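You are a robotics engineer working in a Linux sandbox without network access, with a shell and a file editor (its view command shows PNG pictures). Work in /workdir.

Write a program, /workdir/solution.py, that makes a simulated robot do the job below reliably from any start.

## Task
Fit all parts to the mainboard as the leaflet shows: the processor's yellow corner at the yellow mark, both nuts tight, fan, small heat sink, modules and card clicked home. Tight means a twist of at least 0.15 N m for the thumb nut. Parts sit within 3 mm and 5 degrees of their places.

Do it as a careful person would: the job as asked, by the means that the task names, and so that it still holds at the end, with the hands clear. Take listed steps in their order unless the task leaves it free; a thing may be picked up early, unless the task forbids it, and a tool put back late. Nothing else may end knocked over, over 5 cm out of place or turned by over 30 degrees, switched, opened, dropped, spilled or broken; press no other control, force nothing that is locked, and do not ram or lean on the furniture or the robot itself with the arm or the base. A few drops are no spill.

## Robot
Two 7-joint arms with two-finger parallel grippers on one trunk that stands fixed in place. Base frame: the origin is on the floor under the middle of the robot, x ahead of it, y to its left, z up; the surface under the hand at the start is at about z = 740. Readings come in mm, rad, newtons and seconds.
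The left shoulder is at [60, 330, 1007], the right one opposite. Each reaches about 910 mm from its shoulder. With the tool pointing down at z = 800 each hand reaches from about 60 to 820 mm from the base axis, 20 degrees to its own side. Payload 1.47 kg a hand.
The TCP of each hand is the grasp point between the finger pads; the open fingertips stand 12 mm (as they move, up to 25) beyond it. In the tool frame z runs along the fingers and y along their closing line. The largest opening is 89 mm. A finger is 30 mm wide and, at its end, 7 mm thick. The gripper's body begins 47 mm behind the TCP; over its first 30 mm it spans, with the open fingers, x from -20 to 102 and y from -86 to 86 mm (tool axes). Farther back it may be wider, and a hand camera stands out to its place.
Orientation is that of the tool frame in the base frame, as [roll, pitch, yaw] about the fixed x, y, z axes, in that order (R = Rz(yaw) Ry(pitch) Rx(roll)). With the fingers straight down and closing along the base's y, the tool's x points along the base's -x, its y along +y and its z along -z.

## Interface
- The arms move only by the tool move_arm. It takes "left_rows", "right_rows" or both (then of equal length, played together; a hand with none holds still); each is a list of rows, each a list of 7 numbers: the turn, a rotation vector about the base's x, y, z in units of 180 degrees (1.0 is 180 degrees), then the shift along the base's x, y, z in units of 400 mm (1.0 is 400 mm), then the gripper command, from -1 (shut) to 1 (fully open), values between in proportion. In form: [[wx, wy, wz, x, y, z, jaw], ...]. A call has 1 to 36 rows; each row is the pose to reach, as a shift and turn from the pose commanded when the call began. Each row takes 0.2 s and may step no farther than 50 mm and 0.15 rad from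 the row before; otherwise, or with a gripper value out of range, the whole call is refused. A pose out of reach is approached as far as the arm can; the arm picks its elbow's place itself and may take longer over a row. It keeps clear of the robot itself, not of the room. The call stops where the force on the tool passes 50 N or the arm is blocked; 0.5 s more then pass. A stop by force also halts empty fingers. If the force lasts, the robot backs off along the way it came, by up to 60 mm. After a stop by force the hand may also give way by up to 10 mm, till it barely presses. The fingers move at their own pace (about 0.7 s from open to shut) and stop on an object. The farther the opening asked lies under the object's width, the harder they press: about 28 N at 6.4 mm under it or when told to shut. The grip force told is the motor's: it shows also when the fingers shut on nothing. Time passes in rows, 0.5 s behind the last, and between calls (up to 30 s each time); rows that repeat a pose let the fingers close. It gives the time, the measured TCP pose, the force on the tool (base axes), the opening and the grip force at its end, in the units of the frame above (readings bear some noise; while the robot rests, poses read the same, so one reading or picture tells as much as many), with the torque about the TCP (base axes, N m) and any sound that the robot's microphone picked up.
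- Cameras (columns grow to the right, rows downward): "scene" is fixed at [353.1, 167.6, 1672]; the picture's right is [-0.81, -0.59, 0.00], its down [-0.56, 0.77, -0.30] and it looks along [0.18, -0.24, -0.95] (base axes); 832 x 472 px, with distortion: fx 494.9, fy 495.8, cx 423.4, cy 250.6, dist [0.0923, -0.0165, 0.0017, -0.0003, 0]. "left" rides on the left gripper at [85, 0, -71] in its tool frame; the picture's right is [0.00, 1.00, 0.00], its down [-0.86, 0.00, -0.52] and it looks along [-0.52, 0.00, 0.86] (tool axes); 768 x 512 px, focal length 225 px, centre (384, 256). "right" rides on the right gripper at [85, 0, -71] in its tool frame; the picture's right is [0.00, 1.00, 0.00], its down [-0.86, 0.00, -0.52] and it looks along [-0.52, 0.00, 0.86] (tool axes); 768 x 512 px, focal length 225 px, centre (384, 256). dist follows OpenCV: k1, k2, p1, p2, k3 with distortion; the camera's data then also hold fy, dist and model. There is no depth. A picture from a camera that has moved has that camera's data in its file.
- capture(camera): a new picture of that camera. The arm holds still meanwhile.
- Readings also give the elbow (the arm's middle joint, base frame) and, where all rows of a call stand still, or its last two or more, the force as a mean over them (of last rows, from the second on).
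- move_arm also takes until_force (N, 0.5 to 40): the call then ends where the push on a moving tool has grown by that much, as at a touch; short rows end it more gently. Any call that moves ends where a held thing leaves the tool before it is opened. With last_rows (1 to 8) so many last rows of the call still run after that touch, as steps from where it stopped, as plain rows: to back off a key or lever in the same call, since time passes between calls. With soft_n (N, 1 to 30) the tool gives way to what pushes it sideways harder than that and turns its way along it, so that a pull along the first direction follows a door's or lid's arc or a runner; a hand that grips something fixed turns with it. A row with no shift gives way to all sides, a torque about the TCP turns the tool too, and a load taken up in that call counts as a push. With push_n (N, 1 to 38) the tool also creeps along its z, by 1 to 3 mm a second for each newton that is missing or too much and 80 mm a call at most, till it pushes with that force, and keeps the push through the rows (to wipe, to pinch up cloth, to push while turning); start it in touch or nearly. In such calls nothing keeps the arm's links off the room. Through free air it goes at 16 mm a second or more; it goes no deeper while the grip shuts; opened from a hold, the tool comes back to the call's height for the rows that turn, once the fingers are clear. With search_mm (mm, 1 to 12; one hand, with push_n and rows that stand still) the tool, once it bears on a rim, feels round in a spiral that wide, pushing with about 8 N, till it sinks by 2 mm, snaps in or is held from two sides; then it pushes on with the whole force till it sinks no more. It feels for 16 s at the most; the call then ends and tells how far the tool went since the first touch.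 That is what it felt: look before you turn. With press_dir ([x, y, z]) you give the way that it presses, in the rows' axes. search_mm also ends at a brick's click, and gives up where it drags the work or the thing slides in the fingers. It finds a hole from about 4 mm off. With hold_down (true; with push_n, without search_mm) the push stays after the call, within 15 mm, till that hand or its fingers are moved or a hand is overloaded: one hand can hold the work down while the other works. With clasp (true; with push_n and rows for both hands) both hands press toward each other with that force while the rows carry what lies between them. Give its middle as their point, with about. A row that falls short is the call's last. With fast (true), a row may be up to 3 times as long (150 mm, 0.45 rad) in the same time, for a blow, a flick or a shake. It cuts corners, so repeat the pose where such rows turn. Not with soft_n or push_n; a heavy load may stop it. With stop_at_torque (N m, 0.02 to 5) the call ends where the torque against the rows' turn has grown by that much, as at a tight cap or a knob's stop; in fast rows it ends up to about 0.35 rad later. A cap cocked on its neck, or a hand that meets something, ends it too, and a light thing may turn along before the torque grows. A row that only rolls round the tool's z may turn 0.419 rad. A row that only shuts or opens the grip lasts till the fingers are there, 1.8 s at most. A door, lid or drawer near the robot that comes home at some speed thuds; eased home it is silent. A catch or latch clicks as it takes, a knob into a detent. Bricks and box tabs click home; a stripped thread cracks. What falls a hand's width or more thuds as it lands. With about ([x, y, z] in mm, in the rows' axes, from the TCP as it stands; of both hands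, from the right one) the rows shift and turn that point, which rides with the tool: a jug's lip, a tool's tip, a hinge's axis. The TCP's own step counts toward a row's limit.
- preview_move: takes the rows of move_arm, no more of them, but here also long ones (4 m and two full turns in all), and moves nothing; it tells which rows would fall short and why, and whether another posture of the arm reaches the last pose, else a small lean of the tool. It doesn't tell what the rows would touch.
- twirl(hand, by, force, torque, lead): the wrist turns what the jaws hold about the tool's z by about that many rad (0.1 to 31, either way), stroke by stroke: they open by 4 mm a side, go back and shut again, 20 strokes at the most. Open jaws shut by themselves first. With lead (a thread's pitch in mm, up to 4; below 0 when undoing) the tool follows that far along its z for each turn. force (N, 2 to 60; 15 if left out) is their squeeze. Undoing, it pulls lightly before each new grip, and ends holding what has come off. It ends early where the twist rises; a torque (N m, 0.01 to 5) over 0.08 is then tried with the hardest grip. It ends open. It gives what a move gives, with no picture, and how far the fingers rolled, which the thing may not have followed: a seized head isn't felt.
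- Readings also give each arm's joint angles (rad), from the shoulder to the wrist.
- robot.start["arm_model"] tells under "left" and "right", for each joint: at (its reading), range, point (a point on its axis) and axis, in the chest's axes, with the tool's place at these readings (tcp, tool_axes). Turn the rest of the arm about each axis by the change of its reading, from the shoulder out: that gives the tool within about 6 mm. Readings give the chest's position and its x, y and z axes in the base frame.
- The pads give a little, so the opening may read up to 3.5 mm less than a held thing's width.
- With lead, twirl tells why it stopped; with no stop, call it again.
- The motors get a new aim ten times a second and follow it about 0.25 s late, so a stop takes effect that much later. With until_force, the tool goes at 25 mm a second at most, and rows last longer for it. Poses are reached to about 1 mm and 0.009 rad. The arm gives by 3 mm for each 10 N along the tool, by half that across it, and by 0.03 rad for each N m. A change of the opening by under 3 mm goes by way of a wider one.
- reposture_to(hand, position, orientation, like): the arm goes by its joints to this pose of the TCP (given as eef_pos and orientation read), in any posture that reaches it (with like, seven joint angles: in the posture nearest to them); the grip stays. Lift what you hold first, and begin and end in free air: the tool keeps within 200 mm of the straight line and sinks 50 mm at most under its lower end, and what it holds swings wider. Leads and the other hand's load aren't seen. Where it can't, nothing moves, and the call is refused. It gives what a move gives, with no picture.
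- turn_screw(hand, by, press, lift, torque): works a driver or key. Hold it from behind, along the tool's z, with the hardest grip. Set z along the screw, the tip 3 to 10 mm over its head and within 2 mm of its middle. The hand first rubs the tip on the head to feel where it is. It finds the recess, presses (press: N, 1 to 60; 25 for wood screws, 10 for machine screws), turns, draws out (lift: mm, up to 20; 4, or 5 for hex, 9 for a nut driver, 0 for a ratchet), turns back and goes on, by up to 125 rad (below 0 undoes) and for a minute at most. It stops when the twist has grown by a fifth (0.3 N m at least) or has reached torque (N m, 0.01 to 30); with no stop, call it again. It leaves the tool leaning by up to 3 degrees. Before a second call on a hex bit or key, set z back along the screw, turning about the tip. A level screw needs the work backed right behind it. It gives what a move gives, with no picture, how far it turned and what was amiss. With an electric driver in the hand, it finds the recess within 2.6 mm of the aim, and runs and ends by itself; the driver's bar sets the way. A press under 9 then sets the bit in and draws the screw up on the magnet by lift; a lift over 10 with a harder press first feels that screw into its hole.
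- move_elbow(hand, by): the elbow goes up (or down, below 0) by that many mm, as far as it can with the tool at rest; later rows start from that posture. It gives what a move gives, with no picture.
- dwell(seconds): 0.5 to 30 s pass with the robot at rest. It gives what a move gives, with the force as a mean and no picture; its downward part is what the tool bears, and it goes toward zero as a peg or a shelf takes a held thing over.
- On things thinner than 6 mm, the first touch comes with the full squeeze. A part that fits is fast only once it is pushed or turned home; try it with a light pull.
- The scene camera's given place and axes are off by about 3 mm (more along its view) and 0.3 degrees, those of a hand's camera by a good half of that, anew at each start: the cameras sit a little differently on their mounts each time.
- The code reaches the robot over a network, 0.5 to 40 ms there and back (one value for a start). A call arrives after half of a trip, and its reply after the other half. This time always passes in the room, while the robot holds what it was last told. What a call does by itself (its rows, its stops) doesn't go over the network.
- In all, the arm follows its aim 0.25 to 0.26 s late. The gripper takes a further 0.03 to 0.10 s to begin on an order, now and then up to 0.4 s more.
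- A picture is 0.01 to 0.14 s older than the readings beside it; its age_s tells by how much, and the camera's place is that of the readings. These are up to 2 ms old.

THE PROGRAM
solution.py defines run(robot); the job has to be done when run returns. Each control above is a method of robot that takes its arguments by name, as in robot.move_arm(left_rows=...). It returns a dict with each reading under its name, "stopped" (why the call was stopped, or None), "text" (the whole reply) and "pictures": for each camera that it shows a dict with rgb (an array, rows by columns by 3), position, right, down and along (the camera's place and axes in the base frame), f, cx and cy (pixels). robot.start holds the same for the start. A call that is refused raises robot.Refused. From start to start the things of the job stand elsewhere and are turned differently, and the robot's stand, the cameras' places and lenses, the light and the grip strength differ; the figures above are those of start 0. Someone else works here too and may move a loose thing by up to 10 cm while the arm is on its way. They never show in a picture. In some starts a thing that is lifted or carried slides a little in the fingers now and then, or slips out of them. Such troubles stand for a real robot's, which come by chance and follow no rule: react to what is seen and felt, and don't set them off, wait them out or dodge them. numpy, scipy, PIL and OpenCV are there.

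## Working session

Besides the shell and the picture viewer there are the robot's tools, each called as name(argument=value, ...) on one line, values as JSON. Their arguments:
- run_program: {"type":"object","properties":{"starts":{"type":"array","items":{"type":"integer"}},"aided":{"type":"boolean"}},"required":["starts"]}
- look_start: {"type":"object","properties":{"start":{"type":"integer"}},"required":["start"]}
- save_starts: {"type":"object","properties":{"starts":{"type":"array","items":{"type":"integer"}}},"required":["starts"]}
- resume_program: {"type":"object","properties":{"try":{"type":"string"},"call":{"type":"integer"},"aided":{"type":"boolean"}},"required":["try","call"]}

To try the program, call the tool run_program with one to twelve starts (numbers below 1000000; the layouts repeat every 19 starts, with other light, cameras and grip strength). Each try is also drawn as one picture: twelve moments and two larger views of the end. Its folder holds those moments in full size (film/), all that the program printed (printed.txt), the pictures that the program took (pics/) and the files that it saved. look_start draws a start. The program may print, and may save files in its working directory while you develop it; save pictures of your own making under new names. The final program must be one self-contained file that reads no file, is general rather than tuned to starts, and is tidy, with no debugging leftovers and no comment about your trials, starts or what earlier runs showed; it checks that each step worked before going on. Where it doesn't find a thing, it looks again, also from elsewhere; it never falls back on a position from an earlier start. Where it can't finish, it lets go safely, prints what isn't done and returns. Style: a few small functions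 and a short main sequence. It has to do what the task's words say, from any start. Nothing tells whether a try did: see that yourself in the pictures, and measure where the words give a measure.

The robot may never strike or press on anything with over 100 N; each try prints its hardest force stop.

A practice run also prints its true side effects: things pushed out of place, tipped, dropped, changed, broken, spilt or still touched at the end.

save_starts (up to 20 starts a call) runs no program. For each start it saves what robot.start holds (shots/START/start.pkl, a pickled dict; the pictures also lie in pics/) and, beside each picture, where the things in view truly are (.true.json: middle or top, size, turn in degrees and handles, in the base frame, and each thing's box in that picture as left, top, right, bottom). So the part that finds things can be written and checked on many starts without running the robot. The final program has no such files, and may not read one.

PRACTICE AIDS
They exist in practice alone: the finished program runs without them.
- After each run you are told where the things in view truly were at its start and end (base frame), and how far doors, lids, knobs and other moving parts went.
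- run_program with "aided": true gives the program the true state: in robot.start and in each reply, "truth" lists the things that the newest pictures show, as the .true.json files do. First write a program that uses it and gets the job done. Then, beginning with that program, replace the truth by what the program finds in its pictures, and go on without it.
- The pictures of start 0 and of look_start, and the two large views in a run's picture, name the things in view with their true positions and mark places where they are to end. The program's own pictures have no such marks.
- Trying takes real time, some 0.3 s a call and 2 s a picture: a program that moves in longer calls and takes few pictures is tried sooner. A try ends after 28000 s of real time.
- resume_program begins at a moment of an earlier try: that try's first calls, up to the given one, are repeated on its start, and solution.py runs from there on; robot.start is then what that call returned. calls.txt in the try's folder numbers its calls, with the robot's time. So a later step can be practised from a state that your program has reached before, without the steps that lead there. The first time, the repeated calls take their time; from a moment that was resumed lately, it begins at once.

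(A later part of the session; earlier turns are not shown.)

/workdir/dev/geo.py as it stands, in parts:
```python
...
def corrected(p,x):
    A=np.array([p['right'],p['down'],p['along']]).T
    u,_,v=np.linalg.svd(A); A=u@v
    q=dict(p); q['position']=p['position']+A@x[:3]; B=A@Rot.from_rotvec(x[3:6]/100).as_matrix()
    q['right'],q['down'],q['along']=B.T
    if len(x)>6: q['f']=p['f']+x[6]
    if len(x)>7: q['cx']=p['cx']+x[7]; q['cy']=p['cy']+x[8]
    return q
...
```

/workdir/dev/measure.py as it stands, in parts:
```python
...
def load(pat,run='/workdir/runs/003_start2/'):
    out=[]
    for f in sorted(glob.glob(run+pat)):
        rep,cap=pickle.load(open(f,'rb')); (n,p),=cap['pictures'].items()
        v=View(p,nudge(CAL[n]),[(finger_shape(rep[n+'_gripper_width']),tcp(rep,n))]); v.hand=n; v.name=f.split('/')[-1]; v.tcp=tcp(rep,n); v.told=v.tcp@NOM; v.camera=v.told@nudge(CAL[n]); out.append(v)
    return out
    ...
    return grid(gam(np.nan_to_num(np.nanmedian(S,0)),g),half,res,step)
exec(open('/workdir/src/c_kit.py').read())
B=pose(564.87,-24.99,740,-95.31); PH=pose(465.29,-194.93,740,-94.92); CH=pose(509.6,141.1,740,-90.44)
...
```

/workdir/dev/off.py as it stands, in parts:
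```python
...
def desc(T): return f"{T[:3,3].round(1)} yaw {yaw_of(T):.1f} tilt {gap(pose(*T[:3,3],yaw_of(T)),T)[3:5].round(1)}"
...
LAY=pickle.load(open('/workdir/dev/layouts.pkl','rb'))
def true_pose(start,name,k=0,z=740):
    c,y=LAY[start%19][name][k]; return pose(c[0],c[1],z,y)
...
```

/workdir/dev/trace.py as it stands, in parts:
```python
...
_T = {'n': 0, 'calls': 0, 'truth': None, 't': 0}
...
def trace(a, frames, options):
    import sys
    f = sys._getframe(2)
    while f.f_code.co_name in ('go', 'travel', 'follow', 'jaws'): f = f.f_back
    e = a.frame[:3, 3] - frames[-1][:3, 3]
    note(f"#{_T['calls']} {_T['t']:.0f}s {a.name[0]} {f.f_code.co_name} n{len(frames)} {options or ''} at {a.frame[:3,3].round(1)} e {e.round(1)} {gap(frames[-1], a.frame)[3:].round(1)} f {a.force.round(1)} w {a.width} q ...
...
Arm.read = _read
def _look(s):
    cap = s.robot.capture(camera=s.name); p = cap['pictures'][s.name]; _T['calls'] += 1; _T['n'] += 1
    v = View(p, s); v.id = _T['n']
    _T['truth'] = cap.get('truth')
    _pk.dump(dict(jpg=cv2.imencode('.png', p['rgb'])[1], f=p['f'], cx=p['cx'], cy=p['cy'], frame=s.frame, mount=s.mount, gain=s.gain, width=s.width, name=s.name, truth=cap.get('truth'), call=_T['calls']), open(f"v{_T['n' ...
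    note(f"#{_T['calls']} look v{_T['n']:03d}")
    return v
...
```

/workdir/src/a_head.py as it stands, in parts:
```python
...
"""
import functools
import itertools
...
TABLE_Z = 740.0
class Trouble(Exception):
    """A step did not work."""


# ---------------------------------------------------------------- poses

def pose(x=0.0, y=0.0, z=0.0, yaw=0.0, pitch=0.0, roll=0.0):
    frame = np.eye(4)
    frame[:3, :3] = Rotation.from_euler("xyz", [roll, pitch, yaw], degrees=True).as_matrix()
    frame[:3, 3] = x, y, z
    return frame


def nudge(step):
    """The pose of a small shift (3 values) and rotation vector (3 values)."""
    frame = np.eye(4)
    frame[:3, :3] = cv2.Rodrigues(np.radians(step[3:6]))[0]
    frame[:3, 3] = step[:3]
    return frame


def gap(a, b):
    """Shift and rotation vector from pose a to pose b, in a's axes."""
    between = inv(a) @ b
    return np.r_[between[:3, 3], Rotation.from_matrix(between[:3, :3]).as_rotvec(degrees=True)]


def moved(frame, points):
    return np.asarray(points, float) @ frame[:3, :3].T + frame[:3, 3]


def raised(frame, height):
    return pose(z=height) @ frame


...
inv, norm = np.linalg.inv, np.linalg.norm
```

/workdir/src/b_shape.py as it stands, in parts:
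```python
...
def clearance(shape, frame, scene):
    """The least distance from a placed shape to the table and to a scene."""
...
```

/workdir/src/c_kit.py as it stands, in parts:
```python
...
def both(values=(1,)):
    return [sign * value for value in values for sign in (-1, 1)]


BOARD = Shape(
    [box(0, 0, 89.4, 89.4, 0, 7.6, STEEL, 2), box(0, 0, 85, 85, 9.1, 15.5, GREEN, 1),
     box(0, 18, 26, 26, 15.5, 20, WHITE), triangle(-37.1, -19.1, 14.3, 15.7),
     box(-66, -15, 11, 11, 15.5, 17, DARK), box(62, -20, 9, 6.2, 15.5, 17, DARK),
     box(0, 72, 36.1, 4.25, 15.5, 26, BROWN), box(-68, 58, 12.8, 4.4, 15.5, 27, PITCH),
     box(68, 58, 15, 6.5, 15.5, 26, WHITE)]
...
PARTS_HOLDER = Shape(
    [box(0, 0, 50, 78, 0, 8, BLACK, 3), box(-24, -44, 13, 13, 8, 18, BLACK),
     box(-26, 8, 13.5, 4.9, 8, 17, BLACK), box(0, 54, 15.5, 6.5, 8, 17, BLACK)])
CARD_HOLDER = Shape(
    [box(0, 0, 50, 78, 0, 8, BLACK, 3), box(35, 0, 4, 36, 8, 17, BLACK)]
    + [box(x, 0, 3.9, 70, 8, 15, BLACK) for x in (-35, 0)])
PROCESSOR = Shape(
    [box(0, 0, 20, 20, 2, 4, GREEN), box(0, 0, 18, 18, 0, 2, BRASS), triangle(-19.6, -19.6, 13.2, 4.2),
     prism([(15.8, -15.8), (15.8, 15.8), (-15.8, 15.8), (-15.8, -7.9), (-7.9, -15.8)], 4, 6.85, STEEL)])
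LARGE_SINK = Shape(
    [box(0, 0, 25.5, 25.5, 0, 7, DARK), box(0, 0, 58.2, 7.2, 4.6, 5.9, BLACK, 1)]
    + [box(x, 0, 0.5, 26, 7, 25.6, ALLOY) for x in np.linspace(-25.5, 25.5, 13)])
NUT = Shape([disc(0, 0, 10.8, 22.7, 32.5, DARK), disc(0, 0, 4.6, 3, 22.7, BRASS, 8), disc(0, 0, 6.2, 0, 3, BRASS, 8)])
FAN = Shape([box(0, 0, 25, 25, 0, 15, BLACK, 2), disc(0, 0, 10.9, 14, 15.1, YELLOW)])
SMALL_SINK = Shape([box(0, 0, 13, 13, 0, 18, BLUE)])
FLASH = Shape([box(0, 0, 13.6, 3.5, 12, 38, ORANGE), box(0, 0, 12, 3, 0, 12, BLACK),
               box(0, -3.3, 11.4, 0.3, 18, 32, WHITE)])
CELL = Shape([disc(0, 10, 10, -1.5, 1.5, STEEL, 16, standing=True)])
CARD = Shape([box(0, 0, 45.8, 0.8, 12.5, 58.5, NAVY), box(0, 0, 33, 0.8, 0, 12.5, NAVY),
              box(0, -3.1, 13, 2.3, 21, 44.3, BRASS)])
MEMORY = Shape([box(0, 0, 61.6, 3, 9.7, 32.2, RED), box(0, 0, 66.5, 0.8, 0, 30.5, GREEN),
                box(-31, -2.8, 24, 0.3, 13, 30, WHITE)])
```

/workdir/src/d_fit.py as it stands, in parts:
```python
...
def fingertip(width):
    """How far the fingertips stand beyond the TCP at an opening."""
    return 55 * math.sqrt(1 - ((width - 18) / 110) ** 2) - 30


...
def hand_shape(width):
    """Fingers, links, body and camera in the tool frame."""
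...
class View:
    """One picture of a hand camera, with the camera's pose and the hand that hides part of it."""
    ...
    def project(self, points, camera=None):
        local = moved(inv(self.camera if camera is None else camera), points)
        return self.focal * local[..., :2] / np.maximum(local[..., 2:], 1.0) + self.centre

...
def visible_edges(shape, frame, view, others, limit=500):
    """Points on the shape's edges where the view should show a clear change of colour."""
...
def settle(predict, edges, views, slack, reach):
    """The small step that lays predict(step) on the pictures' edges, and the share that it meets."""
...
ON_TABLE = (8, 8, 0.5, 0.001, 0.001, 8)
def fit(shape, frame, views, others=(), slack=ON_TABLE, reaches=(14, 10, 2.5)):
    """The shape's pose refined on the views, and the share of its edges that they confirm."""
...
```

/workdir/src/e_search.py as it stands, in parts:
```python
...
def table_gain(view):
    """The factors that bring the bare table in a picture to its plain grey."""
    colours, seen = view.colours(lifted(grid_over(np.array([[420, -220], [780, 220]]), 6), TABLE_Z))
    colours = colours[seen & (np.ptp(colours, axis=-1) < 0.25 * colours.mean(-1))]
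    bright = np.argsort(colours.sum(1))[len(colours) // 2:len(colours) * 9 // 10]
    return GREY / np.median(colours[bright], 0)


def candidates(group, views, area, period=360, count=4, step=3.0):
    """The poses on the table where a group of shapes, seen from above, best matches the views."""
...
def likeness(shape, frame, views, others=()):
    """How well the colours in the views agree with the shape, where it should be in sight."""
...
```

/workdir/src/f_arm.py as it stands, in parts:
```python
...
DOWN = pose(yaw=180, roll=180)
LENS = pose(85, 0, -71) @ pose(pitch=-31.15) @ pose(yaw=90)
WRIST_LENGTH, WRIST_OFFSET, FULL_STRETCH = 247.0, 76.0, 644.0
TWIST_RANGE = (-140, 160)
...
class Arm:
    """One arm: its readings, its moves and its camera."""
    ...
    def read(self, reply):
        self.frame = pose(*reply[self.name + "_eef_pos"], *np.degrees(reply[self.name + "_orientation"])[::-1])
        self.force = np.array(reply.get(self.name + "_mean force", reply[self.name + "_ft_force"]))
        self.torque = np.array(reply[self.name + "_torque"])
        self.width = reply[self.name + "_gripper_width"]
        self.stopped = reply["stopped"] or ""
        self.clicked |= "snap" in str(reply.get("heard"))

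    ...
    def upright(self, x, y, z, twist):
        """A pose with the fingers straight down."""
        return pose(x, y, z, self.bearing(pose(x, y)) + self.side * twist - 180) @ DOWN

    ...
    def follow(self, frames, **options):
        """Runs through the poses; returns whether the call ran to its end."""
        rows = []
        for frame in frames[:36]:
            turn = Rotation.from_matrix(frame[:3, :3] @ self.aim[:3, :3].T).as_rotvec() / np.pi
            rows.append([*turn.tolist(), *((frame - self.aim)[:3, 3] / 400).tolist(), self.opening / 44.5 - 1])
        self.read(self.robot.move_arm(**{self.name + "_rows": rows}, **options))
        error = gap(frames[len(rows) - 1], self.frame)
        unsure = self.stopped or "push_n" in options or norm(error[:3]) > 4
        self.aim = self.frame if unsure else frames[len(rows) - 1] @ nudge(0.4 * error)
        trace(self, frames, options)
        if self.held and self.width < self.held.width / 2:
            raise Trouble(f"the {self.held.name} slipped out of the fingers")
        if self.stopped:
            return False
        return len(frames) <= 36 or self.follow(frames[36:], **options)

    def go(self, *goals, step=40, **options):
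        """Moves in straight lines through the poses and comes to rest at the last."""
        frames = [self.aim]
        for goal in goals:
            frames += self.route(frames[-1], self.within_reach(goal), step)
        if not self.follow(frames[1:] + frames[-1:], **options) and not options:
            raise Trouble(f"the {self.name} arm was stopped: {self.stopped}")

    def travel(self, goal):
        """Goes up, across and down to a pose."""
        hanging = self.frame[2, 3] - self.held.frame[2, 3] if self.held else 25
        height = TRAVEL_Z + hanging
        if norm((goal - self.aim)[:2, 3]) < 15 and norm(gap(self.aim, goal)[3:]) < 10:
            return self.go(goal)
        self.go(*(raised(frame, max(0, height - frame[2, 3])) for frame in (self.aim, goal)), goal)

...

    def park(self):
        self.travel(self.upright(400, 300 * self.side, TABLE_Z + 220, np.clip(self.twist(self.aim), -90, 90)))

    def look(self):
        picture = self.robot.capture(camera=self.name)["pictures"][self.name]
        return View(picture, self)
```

```bash
cd /workdir; sed -n '/^def turns/,/^def insert/p' runs/006_start2/solution.py | cut -c1-200; grep -n "rel\| b" runs/006_start2/printed.txt | sed -n 1,24p | cut -c1-175; grep "stroke" runs/008_start2/printed.txt | cut -c1-150 | awk 'NR%2==1'
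```

```text
def turns(R,n,tag):
    for k in range(n):
        R.still(1,32,tag='open'); a=(R.q[6]+2.3)/0.917
        if a>0.2: stroke(R,-a,tag='back')
        R.still(1,0,'grip')
        stroke(R,5.2,0,stop_at_torque=0.15)
        stop=R.rep['stopped']; R.still(3); R.snap(f'{tag}{k}')
        if stop:
            for j in range(4): stroke(R,0.06,0); R.still(3)
            R.snap(f'{tag}{k}t')
            break
    R.still(1,32,tag='open'); a=(R.q[6]-0.35)/0.917; stroke(R,-a,tag='back'); R.dz(45,20)
def insert(A,G,name,hover,w):
2:136.8 r back at [577.3 -76.3 824.6]  f [-0.6 -0.5  0.5] tq [-0.05, 0.02, 0.01] w 32.3 g 0.1 q7 -2.3 
8:145.9 r back at [577.9 -77.2 824. ]  f [-0.5 -0.5  0.2] tq [0.0, -0.05, 0.01] w 31.7 g 0.1 q7 -2.314 
14:156.8 r back at [577.5 -77.  824. ]  f [-0.4 -0.2 -0.3] tq [0.01, 0.01, -0.01] w 31.9 g 0.0 q7 -2.286 
20:166.0 r back at [577.4 -77.2 823.5]  f [-0.2 -0.3  0.3] tq [0.02, -0.04, -0.01] w 32.2 g 0.2 q7 0.377 
37:191.5 r touch at [587.1  22.9 824.6]  f [ 0.  -0.1 -1.1] tq [0.03, 0.02, -0.02] w 21.8 g 27.7 q7 0.503 ["stopped in row 13 (right hand): the force on the tool changed by as
38:191.5 r rel at [587.1  22.9 824.6] err [-0.32 -0.23  2.68] [-0.09 -0.29 -0.04] f [ 0.  -0.1 -1.1] tq [0.03, 0.02, -0.02] w 21.8 g 27.7 q7 0.503 ["stopped in row 13 (right h
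41:194.5 r back at [587.2  23.5 824.8]  f [0.3 0.1 0. ] tq [-0.02, -0.02, 0.0] w 32.5 g 0.1 q7 -2.293 
45:   truth b0 [('mainboard', [565.0, -25.0, 762.0], -95.0, 0), ('large heat sink', [583.0, -27.0, 782.0], -95.0, 0), ('thumb nut', [587.0, 23.0, 793.0], -32.0, 0)]
47:203.7 r back at [587.2  21.6 824.2]  f [ 0.5 -0.1  0.4] tq [0.01, 0.03, -0.01] w 32.1 g 0.1 q7 -2.323 
51:   truth b1 [('mainboard', [565.0, -25.0, 762.0], -95.0, 0), ('large heat sink', [583.0, -27.0, 782.0], -95.0, 0), ('thumb nut', [587.0, 23.0, 793.0], 32.0, 0)]
53:214.7 r back at [586.5  22.6 824.5]  f [-0.2  0.  -0.4] tq [0.03, 0.01, 0.01] w 32.0 g 0.1 q7 -2.32 
57:   truth b2 [('mainboard', [565.0, -25.0, 762.0], -95.0, 0), ('large heat sink', [583.0, -27.0, 782.0], -95.0, 0), ('thumb nut', [587.0, 23.0, 792.0], 96.0, 0)]
59:224.2 r back at [587.7  22.5 824.4]  f [-0.8  0.  -0.6] tq [-0.01, 0.02, 0.03] w 32.1 g 0.0 q7 -2.332 
63:   truth b3 [('mainboard', [565.0, -25.0, 762.0], -95.0, 0), ('large heat sink', [583.0, -27.0, 782.0], -95.0, 0), ('thumb nut', [587.0, 23.0, 791.0], 158.0, 0)]
65:233.5 r back at [587.1  22.9 824.5]  f [-0.1 -0.1 -0.7] tq [0.04, 0.0, 0.02] w 32.0 g 0.0 q7 -2.325 
69:   truth b4 [('mainboard', [564.0, -25.0, 762.0], -95.0, 0), ('large heat sink', [583.0, -27.0, 782.0], -95.0, 0), ('thumb nut', [587.0, 23.0, 791.0], -141.0, 0)]
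71:244.6 r back at [587.2  22.9 824.8]  f [ 0.7 -0.3  0.8] tq [0.02, -0.03, 0.01] w 32.1 g 0.1 q7 -2.311 
75:   truth b5 [('mainboard', [564.0, -25.0, 762.0], -95.0, 0), ('large heat sink', [583.0, -27.0, 782.0], -95.0, 0), ('thumb nut', [587.0, 23.0, 790.0], -79.0, 0)]
77:253.7 r back at [586.7  22.  824.5]  f [0.6 1.  0. ] tq [0.01, 0.0, -0.02] w 32.1 g 0.0 q7 -2.323 
81:   truth b6 [('mainboard', [564.0, -25.0, 762.0], -95.0, 0), ('large heat sink', [583.0, -27.0, 783.0], -95.0, 0), ('thumb nut', [587.0, 23.0, 789.0], -19.0, 0)]
83:261.5 r back at [587.3  23.  825. ]  f [0.2 0.  0. ] tq [0.02, -0.02, 0.02] w 31.9 g 0.0 q7 0.33 
91:273.2 r back at [579.5 -76.5 822.6]  f [-1.   0.5 -0.2] tq [-0.01, 0.0, 0.02] w 32.1 g 0.1 q7 -2.314 
97:282.3 r back at [578.9 -77.1 822.2]  f [0.  0.  0.4] tq [0.01, 0.03, 0.01] w 32.0 g 0.2 q7 -2.304 
103:291.5 r back at [577.9 -76.4 822.2]  f [ 0.1 -0.8  0. ] tq [0.03, -0.01, -0.04] w 32.0 g 0.1 q7 -2.3 
348.9 r stroke at [587.3  22.6 820.3]  f [-1.4  2.  -0.7] tq [0.04, 0.0, 0.21] w 21.3 g 27.6 q7 -1.143 
350.6 r stroke at [587.2  22.5 820.3]  f [0.3 0.9 0.2] tq [0.06, 0.07, 0.13] w 21.3 g 28.2 q7 -0.77 
352.0 r stroke at [587.   22.4 820.2]  f [-1.1 -0.7  0.3] tq [0.01, 0.0, 0.24] w 21.5 g 28.1 q7 -0.4 
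353.7 r stroke at [586.9  22.6 820.2]  f [-2.   0.   0.3] tq [0.05, 0.02, 0.09] w 21.0 g 28.2 q7 -0.044 
355.5 r stroke at [587.6  22.7 820.1]  f [-1.7  1.2  0.4] tq [0.05, 0.09, 0.17] w 20.8 g 27.8 q7 0.321 
357.0 r stroke at [587.9  22.5 820.3]  f [-0.1  1.3 -0.2] tq [-0.06, -0.03, -0.05] w 21.4 g 28.1 q7 0.702 
359.2 r stroke at [587.1  23.2 820.2]  f [ 1.2 -1.9  0.3] tq [0.05, 0.04, 0.22] w 21.8 g 27.9 q7 1.061 
361.3 r stroke at [587.5  22.4 820.1]  f [-2.2  2.4  0.2] tq [0.11, 0.03, 0.16] w 20.7 g 27.7 q7 1.415 
362.8 r stroke at [587.8  19.9 820.2]  f [-2.5 -1.5  0.8] tq [-0.05, 0.0, 0.05] w 21.2 g 28.2 q7 1.792 
364.2 r stroke at [587.2  21.8 819.9]  f [-4.9 -1.   1.4] tq [0.0, 0.09, 0.18] w 21.6 g 27.6 q7 2.169 
365.9 r stroke at [586.9  22.  819.9]  f [-2.4  0.9  0.5] tq [-0.05, 0.01, 0.24] w 21.5 g 27.6 q7 2.543 
```

```bash
cd /workdir; python3 - <<'E'
s=open('/workdir/src/c_kit.py').read()
s=s.rstrip()+'''


@dataclasses.dataclass(eq=False)
class Thing:
    """Something of the job.  Its place is kept relative to its base: a holder, a hand or the board."""
    name: str
    shape: Shape
    base: object = None
    place: np.ndarray = None
    period: int = 360       # it looks and fits the same after this turn
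    ribs: float = 0         # pitch of a pattern along x that can mislead a fit

    @property
    def frame(self):
        return self.place if self.base is None else self.base.frame @ self.place

    @property
    def known(self):
        return self.place is not None and getattr(self.base, "known", True)

    def put(self, frame, base=None):
        self.base, self.place = base, frame if base is None else inv(base.frame) @ frame


@dataclasses.dataclass(eq=False)
class Part(Thing):
    seat: np.ndarray = None  # its pose on the board
    width: float = 0         # between the fingers
    pinch: tuple = (0, 0)    # y and z of the fingertips' middle
    turns: int = 180         # it can be gripped after each such turn
    tilt: int = 0            # how far the hand may lean on it
    entry: float = 12        # height over the seat where it may first touch the board
    release: float = 0       # height over the seat where the hand has to let go of it
    fastening: str = "click"
    home: tuple = None

    def __post_init__(self):
        self.home = self.base, self.place


def kit():
    """The board, the holders, and the parts in the order of the leaflet."""
    board, rack, stand = Thing("mainboard", BOARD), Thing("parts holder", PARTS_HOLDER), Thing("card holder", CARD_HOLDER)
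    parts = [Part("processor", PROCESSOR, rack, pose(-24, -44, 18), seat=pose(0, 18, 20), width=40, pinch=(0, -1),
                  turns=90, release=8.2, fastening="press"),
             Part("large heat sink", LARGE_SINK, period=180, ribs=4.25, seat=pose(0, 18, 26.8), width=51.7,
                  pinch=(0, 7), tilt=30, entry=16, fastening="rest")]
    parts += [Part(f"{which} thumb nut", NUT, rack, pose(30, y, 8), period=30, seat=pose(x, 18, 32.7), width=21.6,
                   pinch=(0, 20), turns=360, entry=14, release=4.9, fastening="screw")
              for which, y, x in (("first", -6, 50), ("second", -52, -50))]
    parts += [Part("fan", FAN, period=90, seat=pose(0, 18, 51.8), width=50, pinch=(0, 2), turns=90, tilt=20, entry=8),
              Part("small heat sink", SMALL_SINK, period=90, seat=pose(-66, -15, 17), width=26, pinch=(0, 3),
                   turns=90, tilt=45, entry=6),
              Part("flash module", FLASH, rack, pose(0, 54, 8), seat=pose(68, 58, 17), width=7, pinch=(0, 17), tilt=30),
              Part("clock cell", CELL, rack, pose(-26, 8, 8), seat=pose(-68, 58, 16.6), width=3, pinch=(0, 10),
                   tilt=20, release=0.6, fastening="rest"),
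              Part("video card", CARD, stand, pose(35, 0, 8, 90, 0, 2), seat=pose(0, 72, 16.8), width=6.2,
                   pinch=(-2.3, 25), tilt=45)]
    parts += [Part(f"{which} memory module", MEMORY, stand, pose(x, 0, 8, 90, 0, 2), seat=pose(0, y, 17), width=6.4,
                   pinch=(0, 14), tilt=20, entry=16) for which, x, y in (("first", 0, -43), ("second", -35, -67))]
    return board, [rack, stand], parts
'''
open('/workdir/src/c_kit.py','w').write(s)
s=open('/workdir/src/a_head.py').read().replace('import functools','import dataclasses\nimport functools')
open('/workdir/src/a_head.py','w').write(s)
s=open('/workdir/src/f_arm.py').read()
s=s.replace('''        error = gap(frames[len(rows) - 1], self.frame)
        unsure = self.stopped or "push_n" in options or norm(error[:3]) > 4
        self.aim = self.frame if unsure else frames[len(rows) - 1] @ nudge(0.4 * error)
        trace(self, frames, options)
        if self.held and self.width < self.held.width / 2:
            raise Trouble(f"the {self.held.name} slipped out of the fingers")
        if self.stopped:
            return False
        return len(frames) <= 36 or self.follow(frames[36:], **options)
''','''        stopped, self.aim = self.stopped, frames[len(rows) - 1]
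        if not stopped and norm((self.aim - self.frame)[:3, 3]) > 2 and norm(self.force) < 3:
            self.read(self.robot.dwell(seconds=0.5))
        error = gap(self.aim, self.frame)
        self.aim = self.frame if stopped or norm(error[:3]) > 3 else self.aim @ nudge(0.4 * error)
        trace(self, frames, options)
        self.check_hold()
        return not stopped and (len(frames) <= 36 or self.follow(frames[36:], **options))

    def check_hold(self):
        if self.held and self.width < self.held.width / 2:
            part = self.release()
            raise Lost(f"the {part.name} slipped out of the fingers")

    def release(self, base=None):
        part, self.held = self.held, None
        part.put(part.frame, base)
        return part

    def shift(self, x, y, z, **options):
        return self.follow([pose(x, y, z) @ self.aim], **options)
''')
s=s.replace('''        if not self.follow(frames[1:] + frames[-1:], **options) and not options:
            raise Trouble(f"the {self.name} arm was stopped: {self.stopped}")
''','''        arrived = self.follow(frames[1:] + frames[-1:], **options)
        if not arrived and not options:
            raise Trouble(f"the {self.name} arm was stopped on its way")
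        return arrived
''')
s=s.replace('''    def look(self):
''','''    def look(self):
        self.read(self.robot.dwell(seconds=0.5))
        self.check_hold()
''')
s=s.replace('''    def park(self):
        self.travel(self.upright(400, 300 * self.side, TABLE_Z + 220, np.clip(self.twist(self.aim), -90, 90)))
''','''    def park(self):
        goal = self.upright(400, 320 * self.side, TABLE_Z + 220, np.clip(self.twist(self.aim), -90, 90))
        if norm((goal - self.aim)[:3, 3]) > 10:
            self.travel(goal)
''')
s+='''
    def look_at(self, x, y, height, twist):
        self.travel(self.upright(x, y, TABLE_Z + height, twist))
        return self.look()
'''
open('/workdir/src/f_arm.py','w').write(s)
s=open('/workdir/src/a_head.py').read().replace('''    """A step did not work."""
''','''    """A step did not work."""


class Lost(Trouble):
    """A part is not where it was thought to be."""
''')
open('/workdir/src/a_head.py','w').write(s)
s=open('/workdir/dev/trace.py').read()
s=s.replace("def _look(s):\n","def _look(s):\n    s.read(s.robot.dwell(seconds=0.5)); s.check_hold()\n").replace("('go', 'travel', 'follow', 'jaws')","('go', 'travel', 'follow', 'jaws', 'shift')")
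s=s.replace("v = View(p, s); v.id = _T['n']","v = View(p, s); v.id = _T['n']; v.truth = cap.get('truth')")
s=s.replace("call=_T['calls'])","call=_T['calls'], things=[(t.name, t.frame if t.known else None, getattr(t.base, 'name', None)) for t in _T['bench'].things] if 'bench' in _T else None)")
s+='''
def truth_of(thing):
    th = _T['truth']
    if not th: return ''
    th = th['things'] if isinstance(th, dict) else th
    key = thing.name.replace('first ', '').replace('second ', '')
    c = [t for t in th if t['name'] == key or t['name'] == 'processor ' + key]
    if not c: return 'unseen'
    mid = moved(thing.frame, (thing.shape.low + thing.shape.high) / 2)
    t = min(c, key=lambda t: norm(mid - t['centre']))
    return f"truth-est {(np.array(t['centre']) - mid).round(1)} yaw {t.get('yaw')} tilt {t.get('tilt')}"
'''
open('/workdir/dev/trace.py','w').write(s)
E
cat > src/g_bench.py <<'E'


# ---------------------------------------------------------------- what is where

SURVEYS = [((600, 85, -70), (600, 145, 105)), ((480, 230, 0), (700, 160, 60)), ((450, 60, -110), (680, 60, 120))]
IN_SLOT, IN_HAND = (2, 2, 0.5, 1, 1, 2), (1, 1, 5, 1.5, 1.5, 1)
SURE = 0.45


class Bench:
    """The two arms, and what is known about the things of the job."""

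    def __init__(self, robot):
        self.arms = [Arm(robot, "right"), Arm(robot, "left")]
        self.board, holders, self.parts = kit()
        self.things = [self.board, *holders, *self.parts]
        self.area = None

    def scene(self, *without):
        return [(t.shape, t.frame) for t in self.things if t.known and t not in without]

    def use(self, arm):
        for other in self.arms:
            if other is not arm:
                other.park()

    def judge(self, thing, frame, views, slack=ON_TABLE, reaches=(14, 10, 2.5)):
        """The thing's pose refined from a guess, and how sure the views make it."""
        carried = [t for t in self.things if t.base is thing]
        others = self.scene(thing, *carried) + [(t.shape, frame @ t.place) for t in carried]
        best = fit(thing.shape, frame, views, others, slack, reaches)
        while thing.ribs and slack[0] > thing.ribs:
            beside = [fit(thing.shape, best[0] @ pose(x), views, others, slack, (2.5,)) for x in both([thing.ribs])]
            if max(score for _, score in beside) < best[1] + 0.02:
                break
            best = max(beside, key=lambda found: found[1])
        like = likeness(thing.shape, best[0], views, others)
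        note('judge', thing.name, desc(best[0]), 'moved', gap(frame, best[0]).round(1), f'edges {best[1]:.2f} like {like:.2f}')
        return best[0], best[1] * min(1, like / 0.4)

    def confirm(self, thing, views, slack=ON_TABLE, reaches=(14, 10, 2.5)):
        """Whether the views show the thing about where it was; if so its pose is corrected."""
        frame, sure = self.judge(thing, thing.frame, views, slack, reaches)
        if sure > SURE:
            thing.put(frame, thing.base)
        note('   ', truth_of(thing))
        return sure > SURE

    def search(self, thing, views, area):
        """Looks for a thing that stands on the table somewhere in an area."""
        group = [(thing.shape, np.eye(4))] + [(t.shape, t.place) for t in self.things if t.base is thing]
        found = [(*self.judge(thing, guess, views), merit)
                 for guess, merit in candidates(group, views, area, thing.period, 3)]
        frame, sure, _ = max(found, key=lambda f: f[1] * f[2])
        if sure > SURE - 0.05:
            thing.put(frame)
        return sure > SURE - 0.05

    def survey(self, wanted):
        """Looks over the whole table, from more and more places, until the things are found."""
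        views = []
        for stations in SURVEYS:
            for arm in self.arms:
                self.use(arm)
                new = [arm.look_at(x, y * arm.side, 230, twist) for x, y, twist in stations]
                gain = np.mean([table_gain(view) for view in new], 0).astype(np.float32)
                arm.gain = arm.gain * gain
                for view in new:
                    view.image *= gain
                views += new
            wanted = [thing for thing in wanted if not self.search(thing, views, TABLE_AREA)]
            if not wanted:
                return
        raise Trouble("not found: " + ", ".join(thing.name for thing in wanted))

    def calibrate(self, arm):
        """Corrects the camera's place on the hand, from the board seen with the hand turned three ways."""
        self.use(arm)
        views = [arm.look_at(*self.board.frame[:2, 3], 130, twist) for twist in (90, 0, -90)]
        frame, mount, others = self.board.frame, arm.mount, self.scene(self.board)
        for reach in (8, 6, 4, 2.5, 2.5):
            edges = [visible_edges(BOARD, frame, view, others) for view in views]
            step, score = settle(
                lambda s: [v.project(moved(frame @ pose(s[0], s[1], 0, s[2]), e[0]), v.camera @ nudge(s[3:]))
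                           for v, e in zip(views, edges)], edges, views, (3, 3, 1, 2, 2, 2, 0.2, 0.2, 0.2), reach)
            frame, mount = frame @ pose(step[0], step[1], 0, step[2]), mount @ nudge(step[3:])
            for view in views:
                view.camera = view.hand @ mount
        note('calibrate', arm.name, gap(LENS, mount), f'{score:.2f}', desc(frame))
        if score > 0.55:
            arm.mount = mount
            self.board.put(frame)
        return score > 0.55

    def get_bearings(self):
        self.survey([thing for thing in self.things if thing.base is None])
        corners = np.vstack([moved(frame, shape.corners) for shape, frame in self.scene()])
        self.area = np.array([corners.min(0), corners.max(0)])[:, :2]
        for arm in self.arms[::-1]:
            if not self.calibrate(arm):
                self.find_again(self.board, arm)
                self.calibrate(arm)

    def find_again(self, thing, arm):
        """Finds a thing that has been moved or dropped, first near where it was."""
        spot = thing.frame[:2, 3]
        views = [arm.look_at(*spot, 190, twist) for twist in (-80, 80)]
        for base, place in [thing.home, (self.board, thing.seat)] if isinstance(thing, Part) else []:
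            if base is not None and self.confirm(base, views):
                frame, sure = self.judge(thing, base.frame @ place, views, IN_SLOT, (6, 2.5))
                if sure > SURE:
                    return thing.put(frame, base)
        if not self.search(thing, views, spot + [[-160], [160]]):
            self.survey([thing])
E
cat > src/h_plan.py <<'E'


# ---------------------------------------------------------------- choosing grips

PLAY = 11  # how much wider than a part the fingers open


def grips(part):
    """The hand's poses in the part's frame, each with its cost."""
    for tilt in range(-part.tilt, part.tilt + 1, 5):
        height = part.pinch[1] + 15 * abs(math.sin(math.radians(tilt)))
        for turn in range(0, 360, min(part.turns, part.period)):
            tips = pose(0, part.pinch[0], height, turn) @ pose(pitch=tilt) @ DOWN
            yield tips @ pose(z=-fingertip(part.width)), abs(tilt) / 5


def effort(bench, arm, hand, opening, *without):
    """How awkward it is to come down to a hand pose: infinite if out of reach or in collision."""
    stretch, twist = arm.stretch(hand), arm.twist(hand)
    if stretch > FULL_STRETCH + 12 or not TWIST_RANGE[0] < twist < TWIST_RANGE[1]:
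        return math.inf
    shape, scene = hand_shape(round(opening)), bench.scene(*without)
    room = min(clearance(shape, raised(hand, height), scene) for height in (0, 20))
    if room < 0:
        return math.inf
    x, y, height = moved(raised(hand, -TABLE_Z), shape.corners).T
    (_, right), (far, left) = bench.area
    beyond = max(0, *(x - far - 10 - height / 2), *(np.maximum(right - y, y - left)[height < 100] - 25))
    return (max(0, stretch - FULL_STRETCH + 4) / 2 + stretch / 200 + (twist / 130) ** 2
            + max(0, 2 - room) + beyond / 4)


def best_move(bench, part, start, goals):
    """Cost, arm, grip and goal of the easiest way to carry the part from a pose to one of several."""
    best, opening = (math.inf, None, None, None), part.width + PLAY
    for (grip, cost), arm in itertools.product(sorted(grips(part), key=lambda g: g[1]), bench.arms):
        if cost < best[0]:
            cost += effort(bench, arm, start @ grip, opening, part)
        for goal in goals if cost < best[0] else ():
            total = cost + effort(bench, arm, goal @ grip, opening - 4, part)
            if total < best[0]:
                best = total, arm, grip, goal
    return best


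def plan(bench, part):
    """Arm, grip and goal for the part: its seat if it can go there in one move, else a spot on the table."""
    seats = [raised(bench.board.frame @ part.seat @ pose(yaw=turn), part.release + 0.5)
             for turn in range(0, 360, part.period)]
    cost, arm, grip, goal = best_move(bench, part, part.frame, seats)
    note('plan', part.name, f'{cost:.1f}', arm and arm.name, grip is not None and (gap(DOWN, grip)[3:].round(), [(round(arm.stretch(f @ grip)), round(arm.twist(f @ grip))) for f in (part.frame, goal)]))
    return cost, arm, grip, goal
E
cat > /tmp/p1.py <<'E'
exec(open('/workdir/dev/off.py').read())
def fake(st):
    s=pickle.load(open(f'/workdir/shots/{st}/start.pkl','rb')); b=Bench(types.SimpleNamespace(start=s))
    for t in b.things:
        if t.base is None:
            n={'fan':'processor fan'}.get(t.name,t.name)
            if n in LAY[st]: t.put(true_pose(st,n))
            else:
                c,y=LAY[st]['video card'][0]; t.put(pose(c[0],c[1],740,y)@pose(0,37.3,0,-90))
    c=np.vstack([moved(f,s.corners) for s,f in b.scene()]); b.area=np.array([c.min(0),c.max(0)])[:,:2]; return b
def note(*a): pass
if __name__=='__main__':
  for st in map(int,sys.argv[1:]):
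    b=fake(st); o=f'{st:2d}'; t=time.time()
    for p in b.parts:
        cost,arm,grip,goal=plan(b,p)
        if arm is None: o+=f' | {p.name[:5]} NONE  '
        else: o+=f" | {arm.name[0]}{cost:3.0f} t{round(math.degrees(math.acos(min(1,-grip[2,2])))):2d} {max(arm.stretch(f@grip) for f in (p.frame,goal)):.0f}"
        p.put(b.board.frame@p.seat,b.board)
    print(o,f'{time.time()-t:.0f}s')
E
export OMP_NUM_THREADS=1; python3 /tmp/p1.py 0 1 2 3 4 5 6 7 8 9 > /tmp/o1 & python3 /tmp/p1.py 10 11 12 13 14 15 16 17 18 > /tmp/o2; wait; cat /tmp/o1 /tmp/o2
```

```text
 0 | r  5 t 0 458 | r  5 t 0 535 | r  4 t 0 506 | r  4 t 0 418 | l  7 t 0 613 | r  8 t10 605 | r  5 t 0 538 | r  6 t 0 421 | l  4 t 0 438 | l  5 t 0 520 | l  6 t 0 539 6s
 1 | r  5 t 0 510 | r  5 t 0 537 | r  4 t 0 491 | r  4 t 0 538 | l  6 t 0 543 | l  8 t15 629 | r  5 t 0 519 | r  7 t 0 579 | l  5 t 0 579 | l  5 t 0 491 | l  5 t 0 473 5s
 2 | r  5 t 0 530 | r  6 t 0 530 | r  4 t 0 505 | r  4 t 0 562 | l  8 t 0 612 | l  9 t20 526 | r  5 t 0 529 | r  7 t 0 602 | l  5 t 0 604 | l  5 t 0 506 | l  7 t 0 486 6s
 3 | r  5 t 0 557 | r  7 t 0 622 | r  4 t 0 537 | r  5 t 0 586 | l  7 t 0 635 | r 10 t20 626 | r  5 t 0 564 | r  7 t 0 627 | r  7 t 0 604 | l  5 t 0 581 | l  5 t 0 561 3s
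 4 | r  5 t 0 538 | r  8 t 0 564 | r  5 t 0 521 | r  5 t 0 563 | l  5 t 0 516 | l  8 t10 576 | r  6 t 0 551 | r  7 t 0 604 | l  5 t 0 554 | l  4 t 0 470 | l  5 t 0 454 5s
 5 | r  5 t 0 520 | r  6 t 0 570 | r  4 t 0 493 | r  5 t 0 555 | l  6 t 0 560 | l  9 t20 576 | r  5 t 0 514 | r  7 t 0 594 | l  5 t 0 606 | l  5 t 0 504 | l  6 t 0 484 5s
 6 | r  5 t 0 560 | r  6 t 0 560 | r  4 t 0 543 | r  5 t 0 584 | l  8 t 0 619 | l  9 t20 585 | r  6 t 0 573 | r  7 t 0 625 | l  5 t 0 631 | l  5 t 0 540 | l  6 t 0 522 3s
 7 | r  5 t 0 545 | r  6 t 0 555 | r  4 t 0 525 | r  4 t 0 573 | l  8 t 0 585 | l  8 t10 533 | r  5 t 0 552 | r  7 t 0 614 | l  6 t 0 627 | l  5 t 0 532 | l  5 t 0 513 5s
 8 | l  7 t 0 594 | r  9 t15 629 | l  6 t 0 632 | l  6 t 0 611 | l  8 t10 618 | l  8 t10 552 | l  9 t10 639 | l  8 t 0 612 | l  7 t 5 636 | l  5 t 0 537 | l  5 t 0 515 3s
 9 | r  6 t 0 606 | r  6 t 0 606 | r  5 t 0 582 | r  5 t 0 637 | l  6 t 0 618 | l 10 t25 624 | r  6 t 0 607 | l  8 t 0 632 | l  6 t 0 630 | l  5 t 0 529 | l  7 t 0 508 3s
10 | r  6 t 0 603 | l 10 t20 635 | r  5 t 0 581 | r  5 t 0 632 | l  7 t 5 629 | l  9 t15 600 | r  6 t 0 607 | l  7 t 0 573 | l  6 t 0 589 | l  5 t 0 491 | l  5 t 0 477 4s
11 | r  5 t 0 531 | r  6 t 0 606 | r  4 t 0 509 | r  4 t 0 562 | l  8 t 0 630 | r  9 t15 637 | r  5 t 0 535 | r  7 t 0 602 | r  7 t 0 577 | l  6 t 0 566 | l  6 t 0 545 4s
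12 | r  5 t 0 536 | r  6 t 0 554 | r  4 t 0 515 | r  5 t 0 566 | l  7 t 0 627 | l  8 t10 626 | r  6 t 0 541 | r  7 t 0 606 | l  5 t 0 598 | l  5 t 0 503 | l  6 t 0 484 5s
13 | r  5 t 0 511 | r  6 t 0 587 | r  5 t 0 488 | r  5 t 0 543 | l  6 t 0 616 | l  8 t15 473 | r  6 t 0 512 | r  7 t 0 583 | l  5 t 0 598 | l  5 t 0 502 | l  5 t 0 483 5s
14 | r  5 t 0 561 | r  6 t 0 607 | r  5 t 0 540 | r  5 t 0 591 | l  6 t 0 556 | l  8 t10 624 | r  6 t 0 566 | r  7 t 0 632 | l  5 t 0 599 | l  4 t 0 504 | l  4 t 0 484 3s
15 | r  5 t 0 514 | r  7 t 0 527 | r  4 t 0 497 | r  4 t 0 540 | l  8 t 0 591 | l  8 t10 572 | r  5 t 0 526 | r  6 t 0 581 | l  5 t 0 595 | l  5 t 0 509 | l  4 t 0 491 6s
16 | proce NONE   | r 11 t 0 574 | l  7 t 0 579 | l  6 t 0 538 | l  6 t 0 569 | l  7 t10 461 | flash NONE   | clock NONE   | l  5 t 0 603 | l  5 t 0 500 | l  6 t 0 479 4s
17 | r  6 t 0 638 | r  9 t10 636 | r  5 t 0 620 | secon NONE   | l  8 t10 628 | l 12 t30 635 | r  8 t 5 642 | l 14 t20 644 | l 19 t45 649 | l  6 t 0 614 | l  6 t 0 594 3s
18 | r  5 t 0 520 | r  7 t 0 590 | r  4 t 0 500 | r  5 t 0 550 | l  6 t 0 612 | l  8 t10 508 | r  6 t 0 526 | r  7 t 0 590 | l  5 t 0 605 | l  5 t 0 512 | l  6 t 0 494 5s
```

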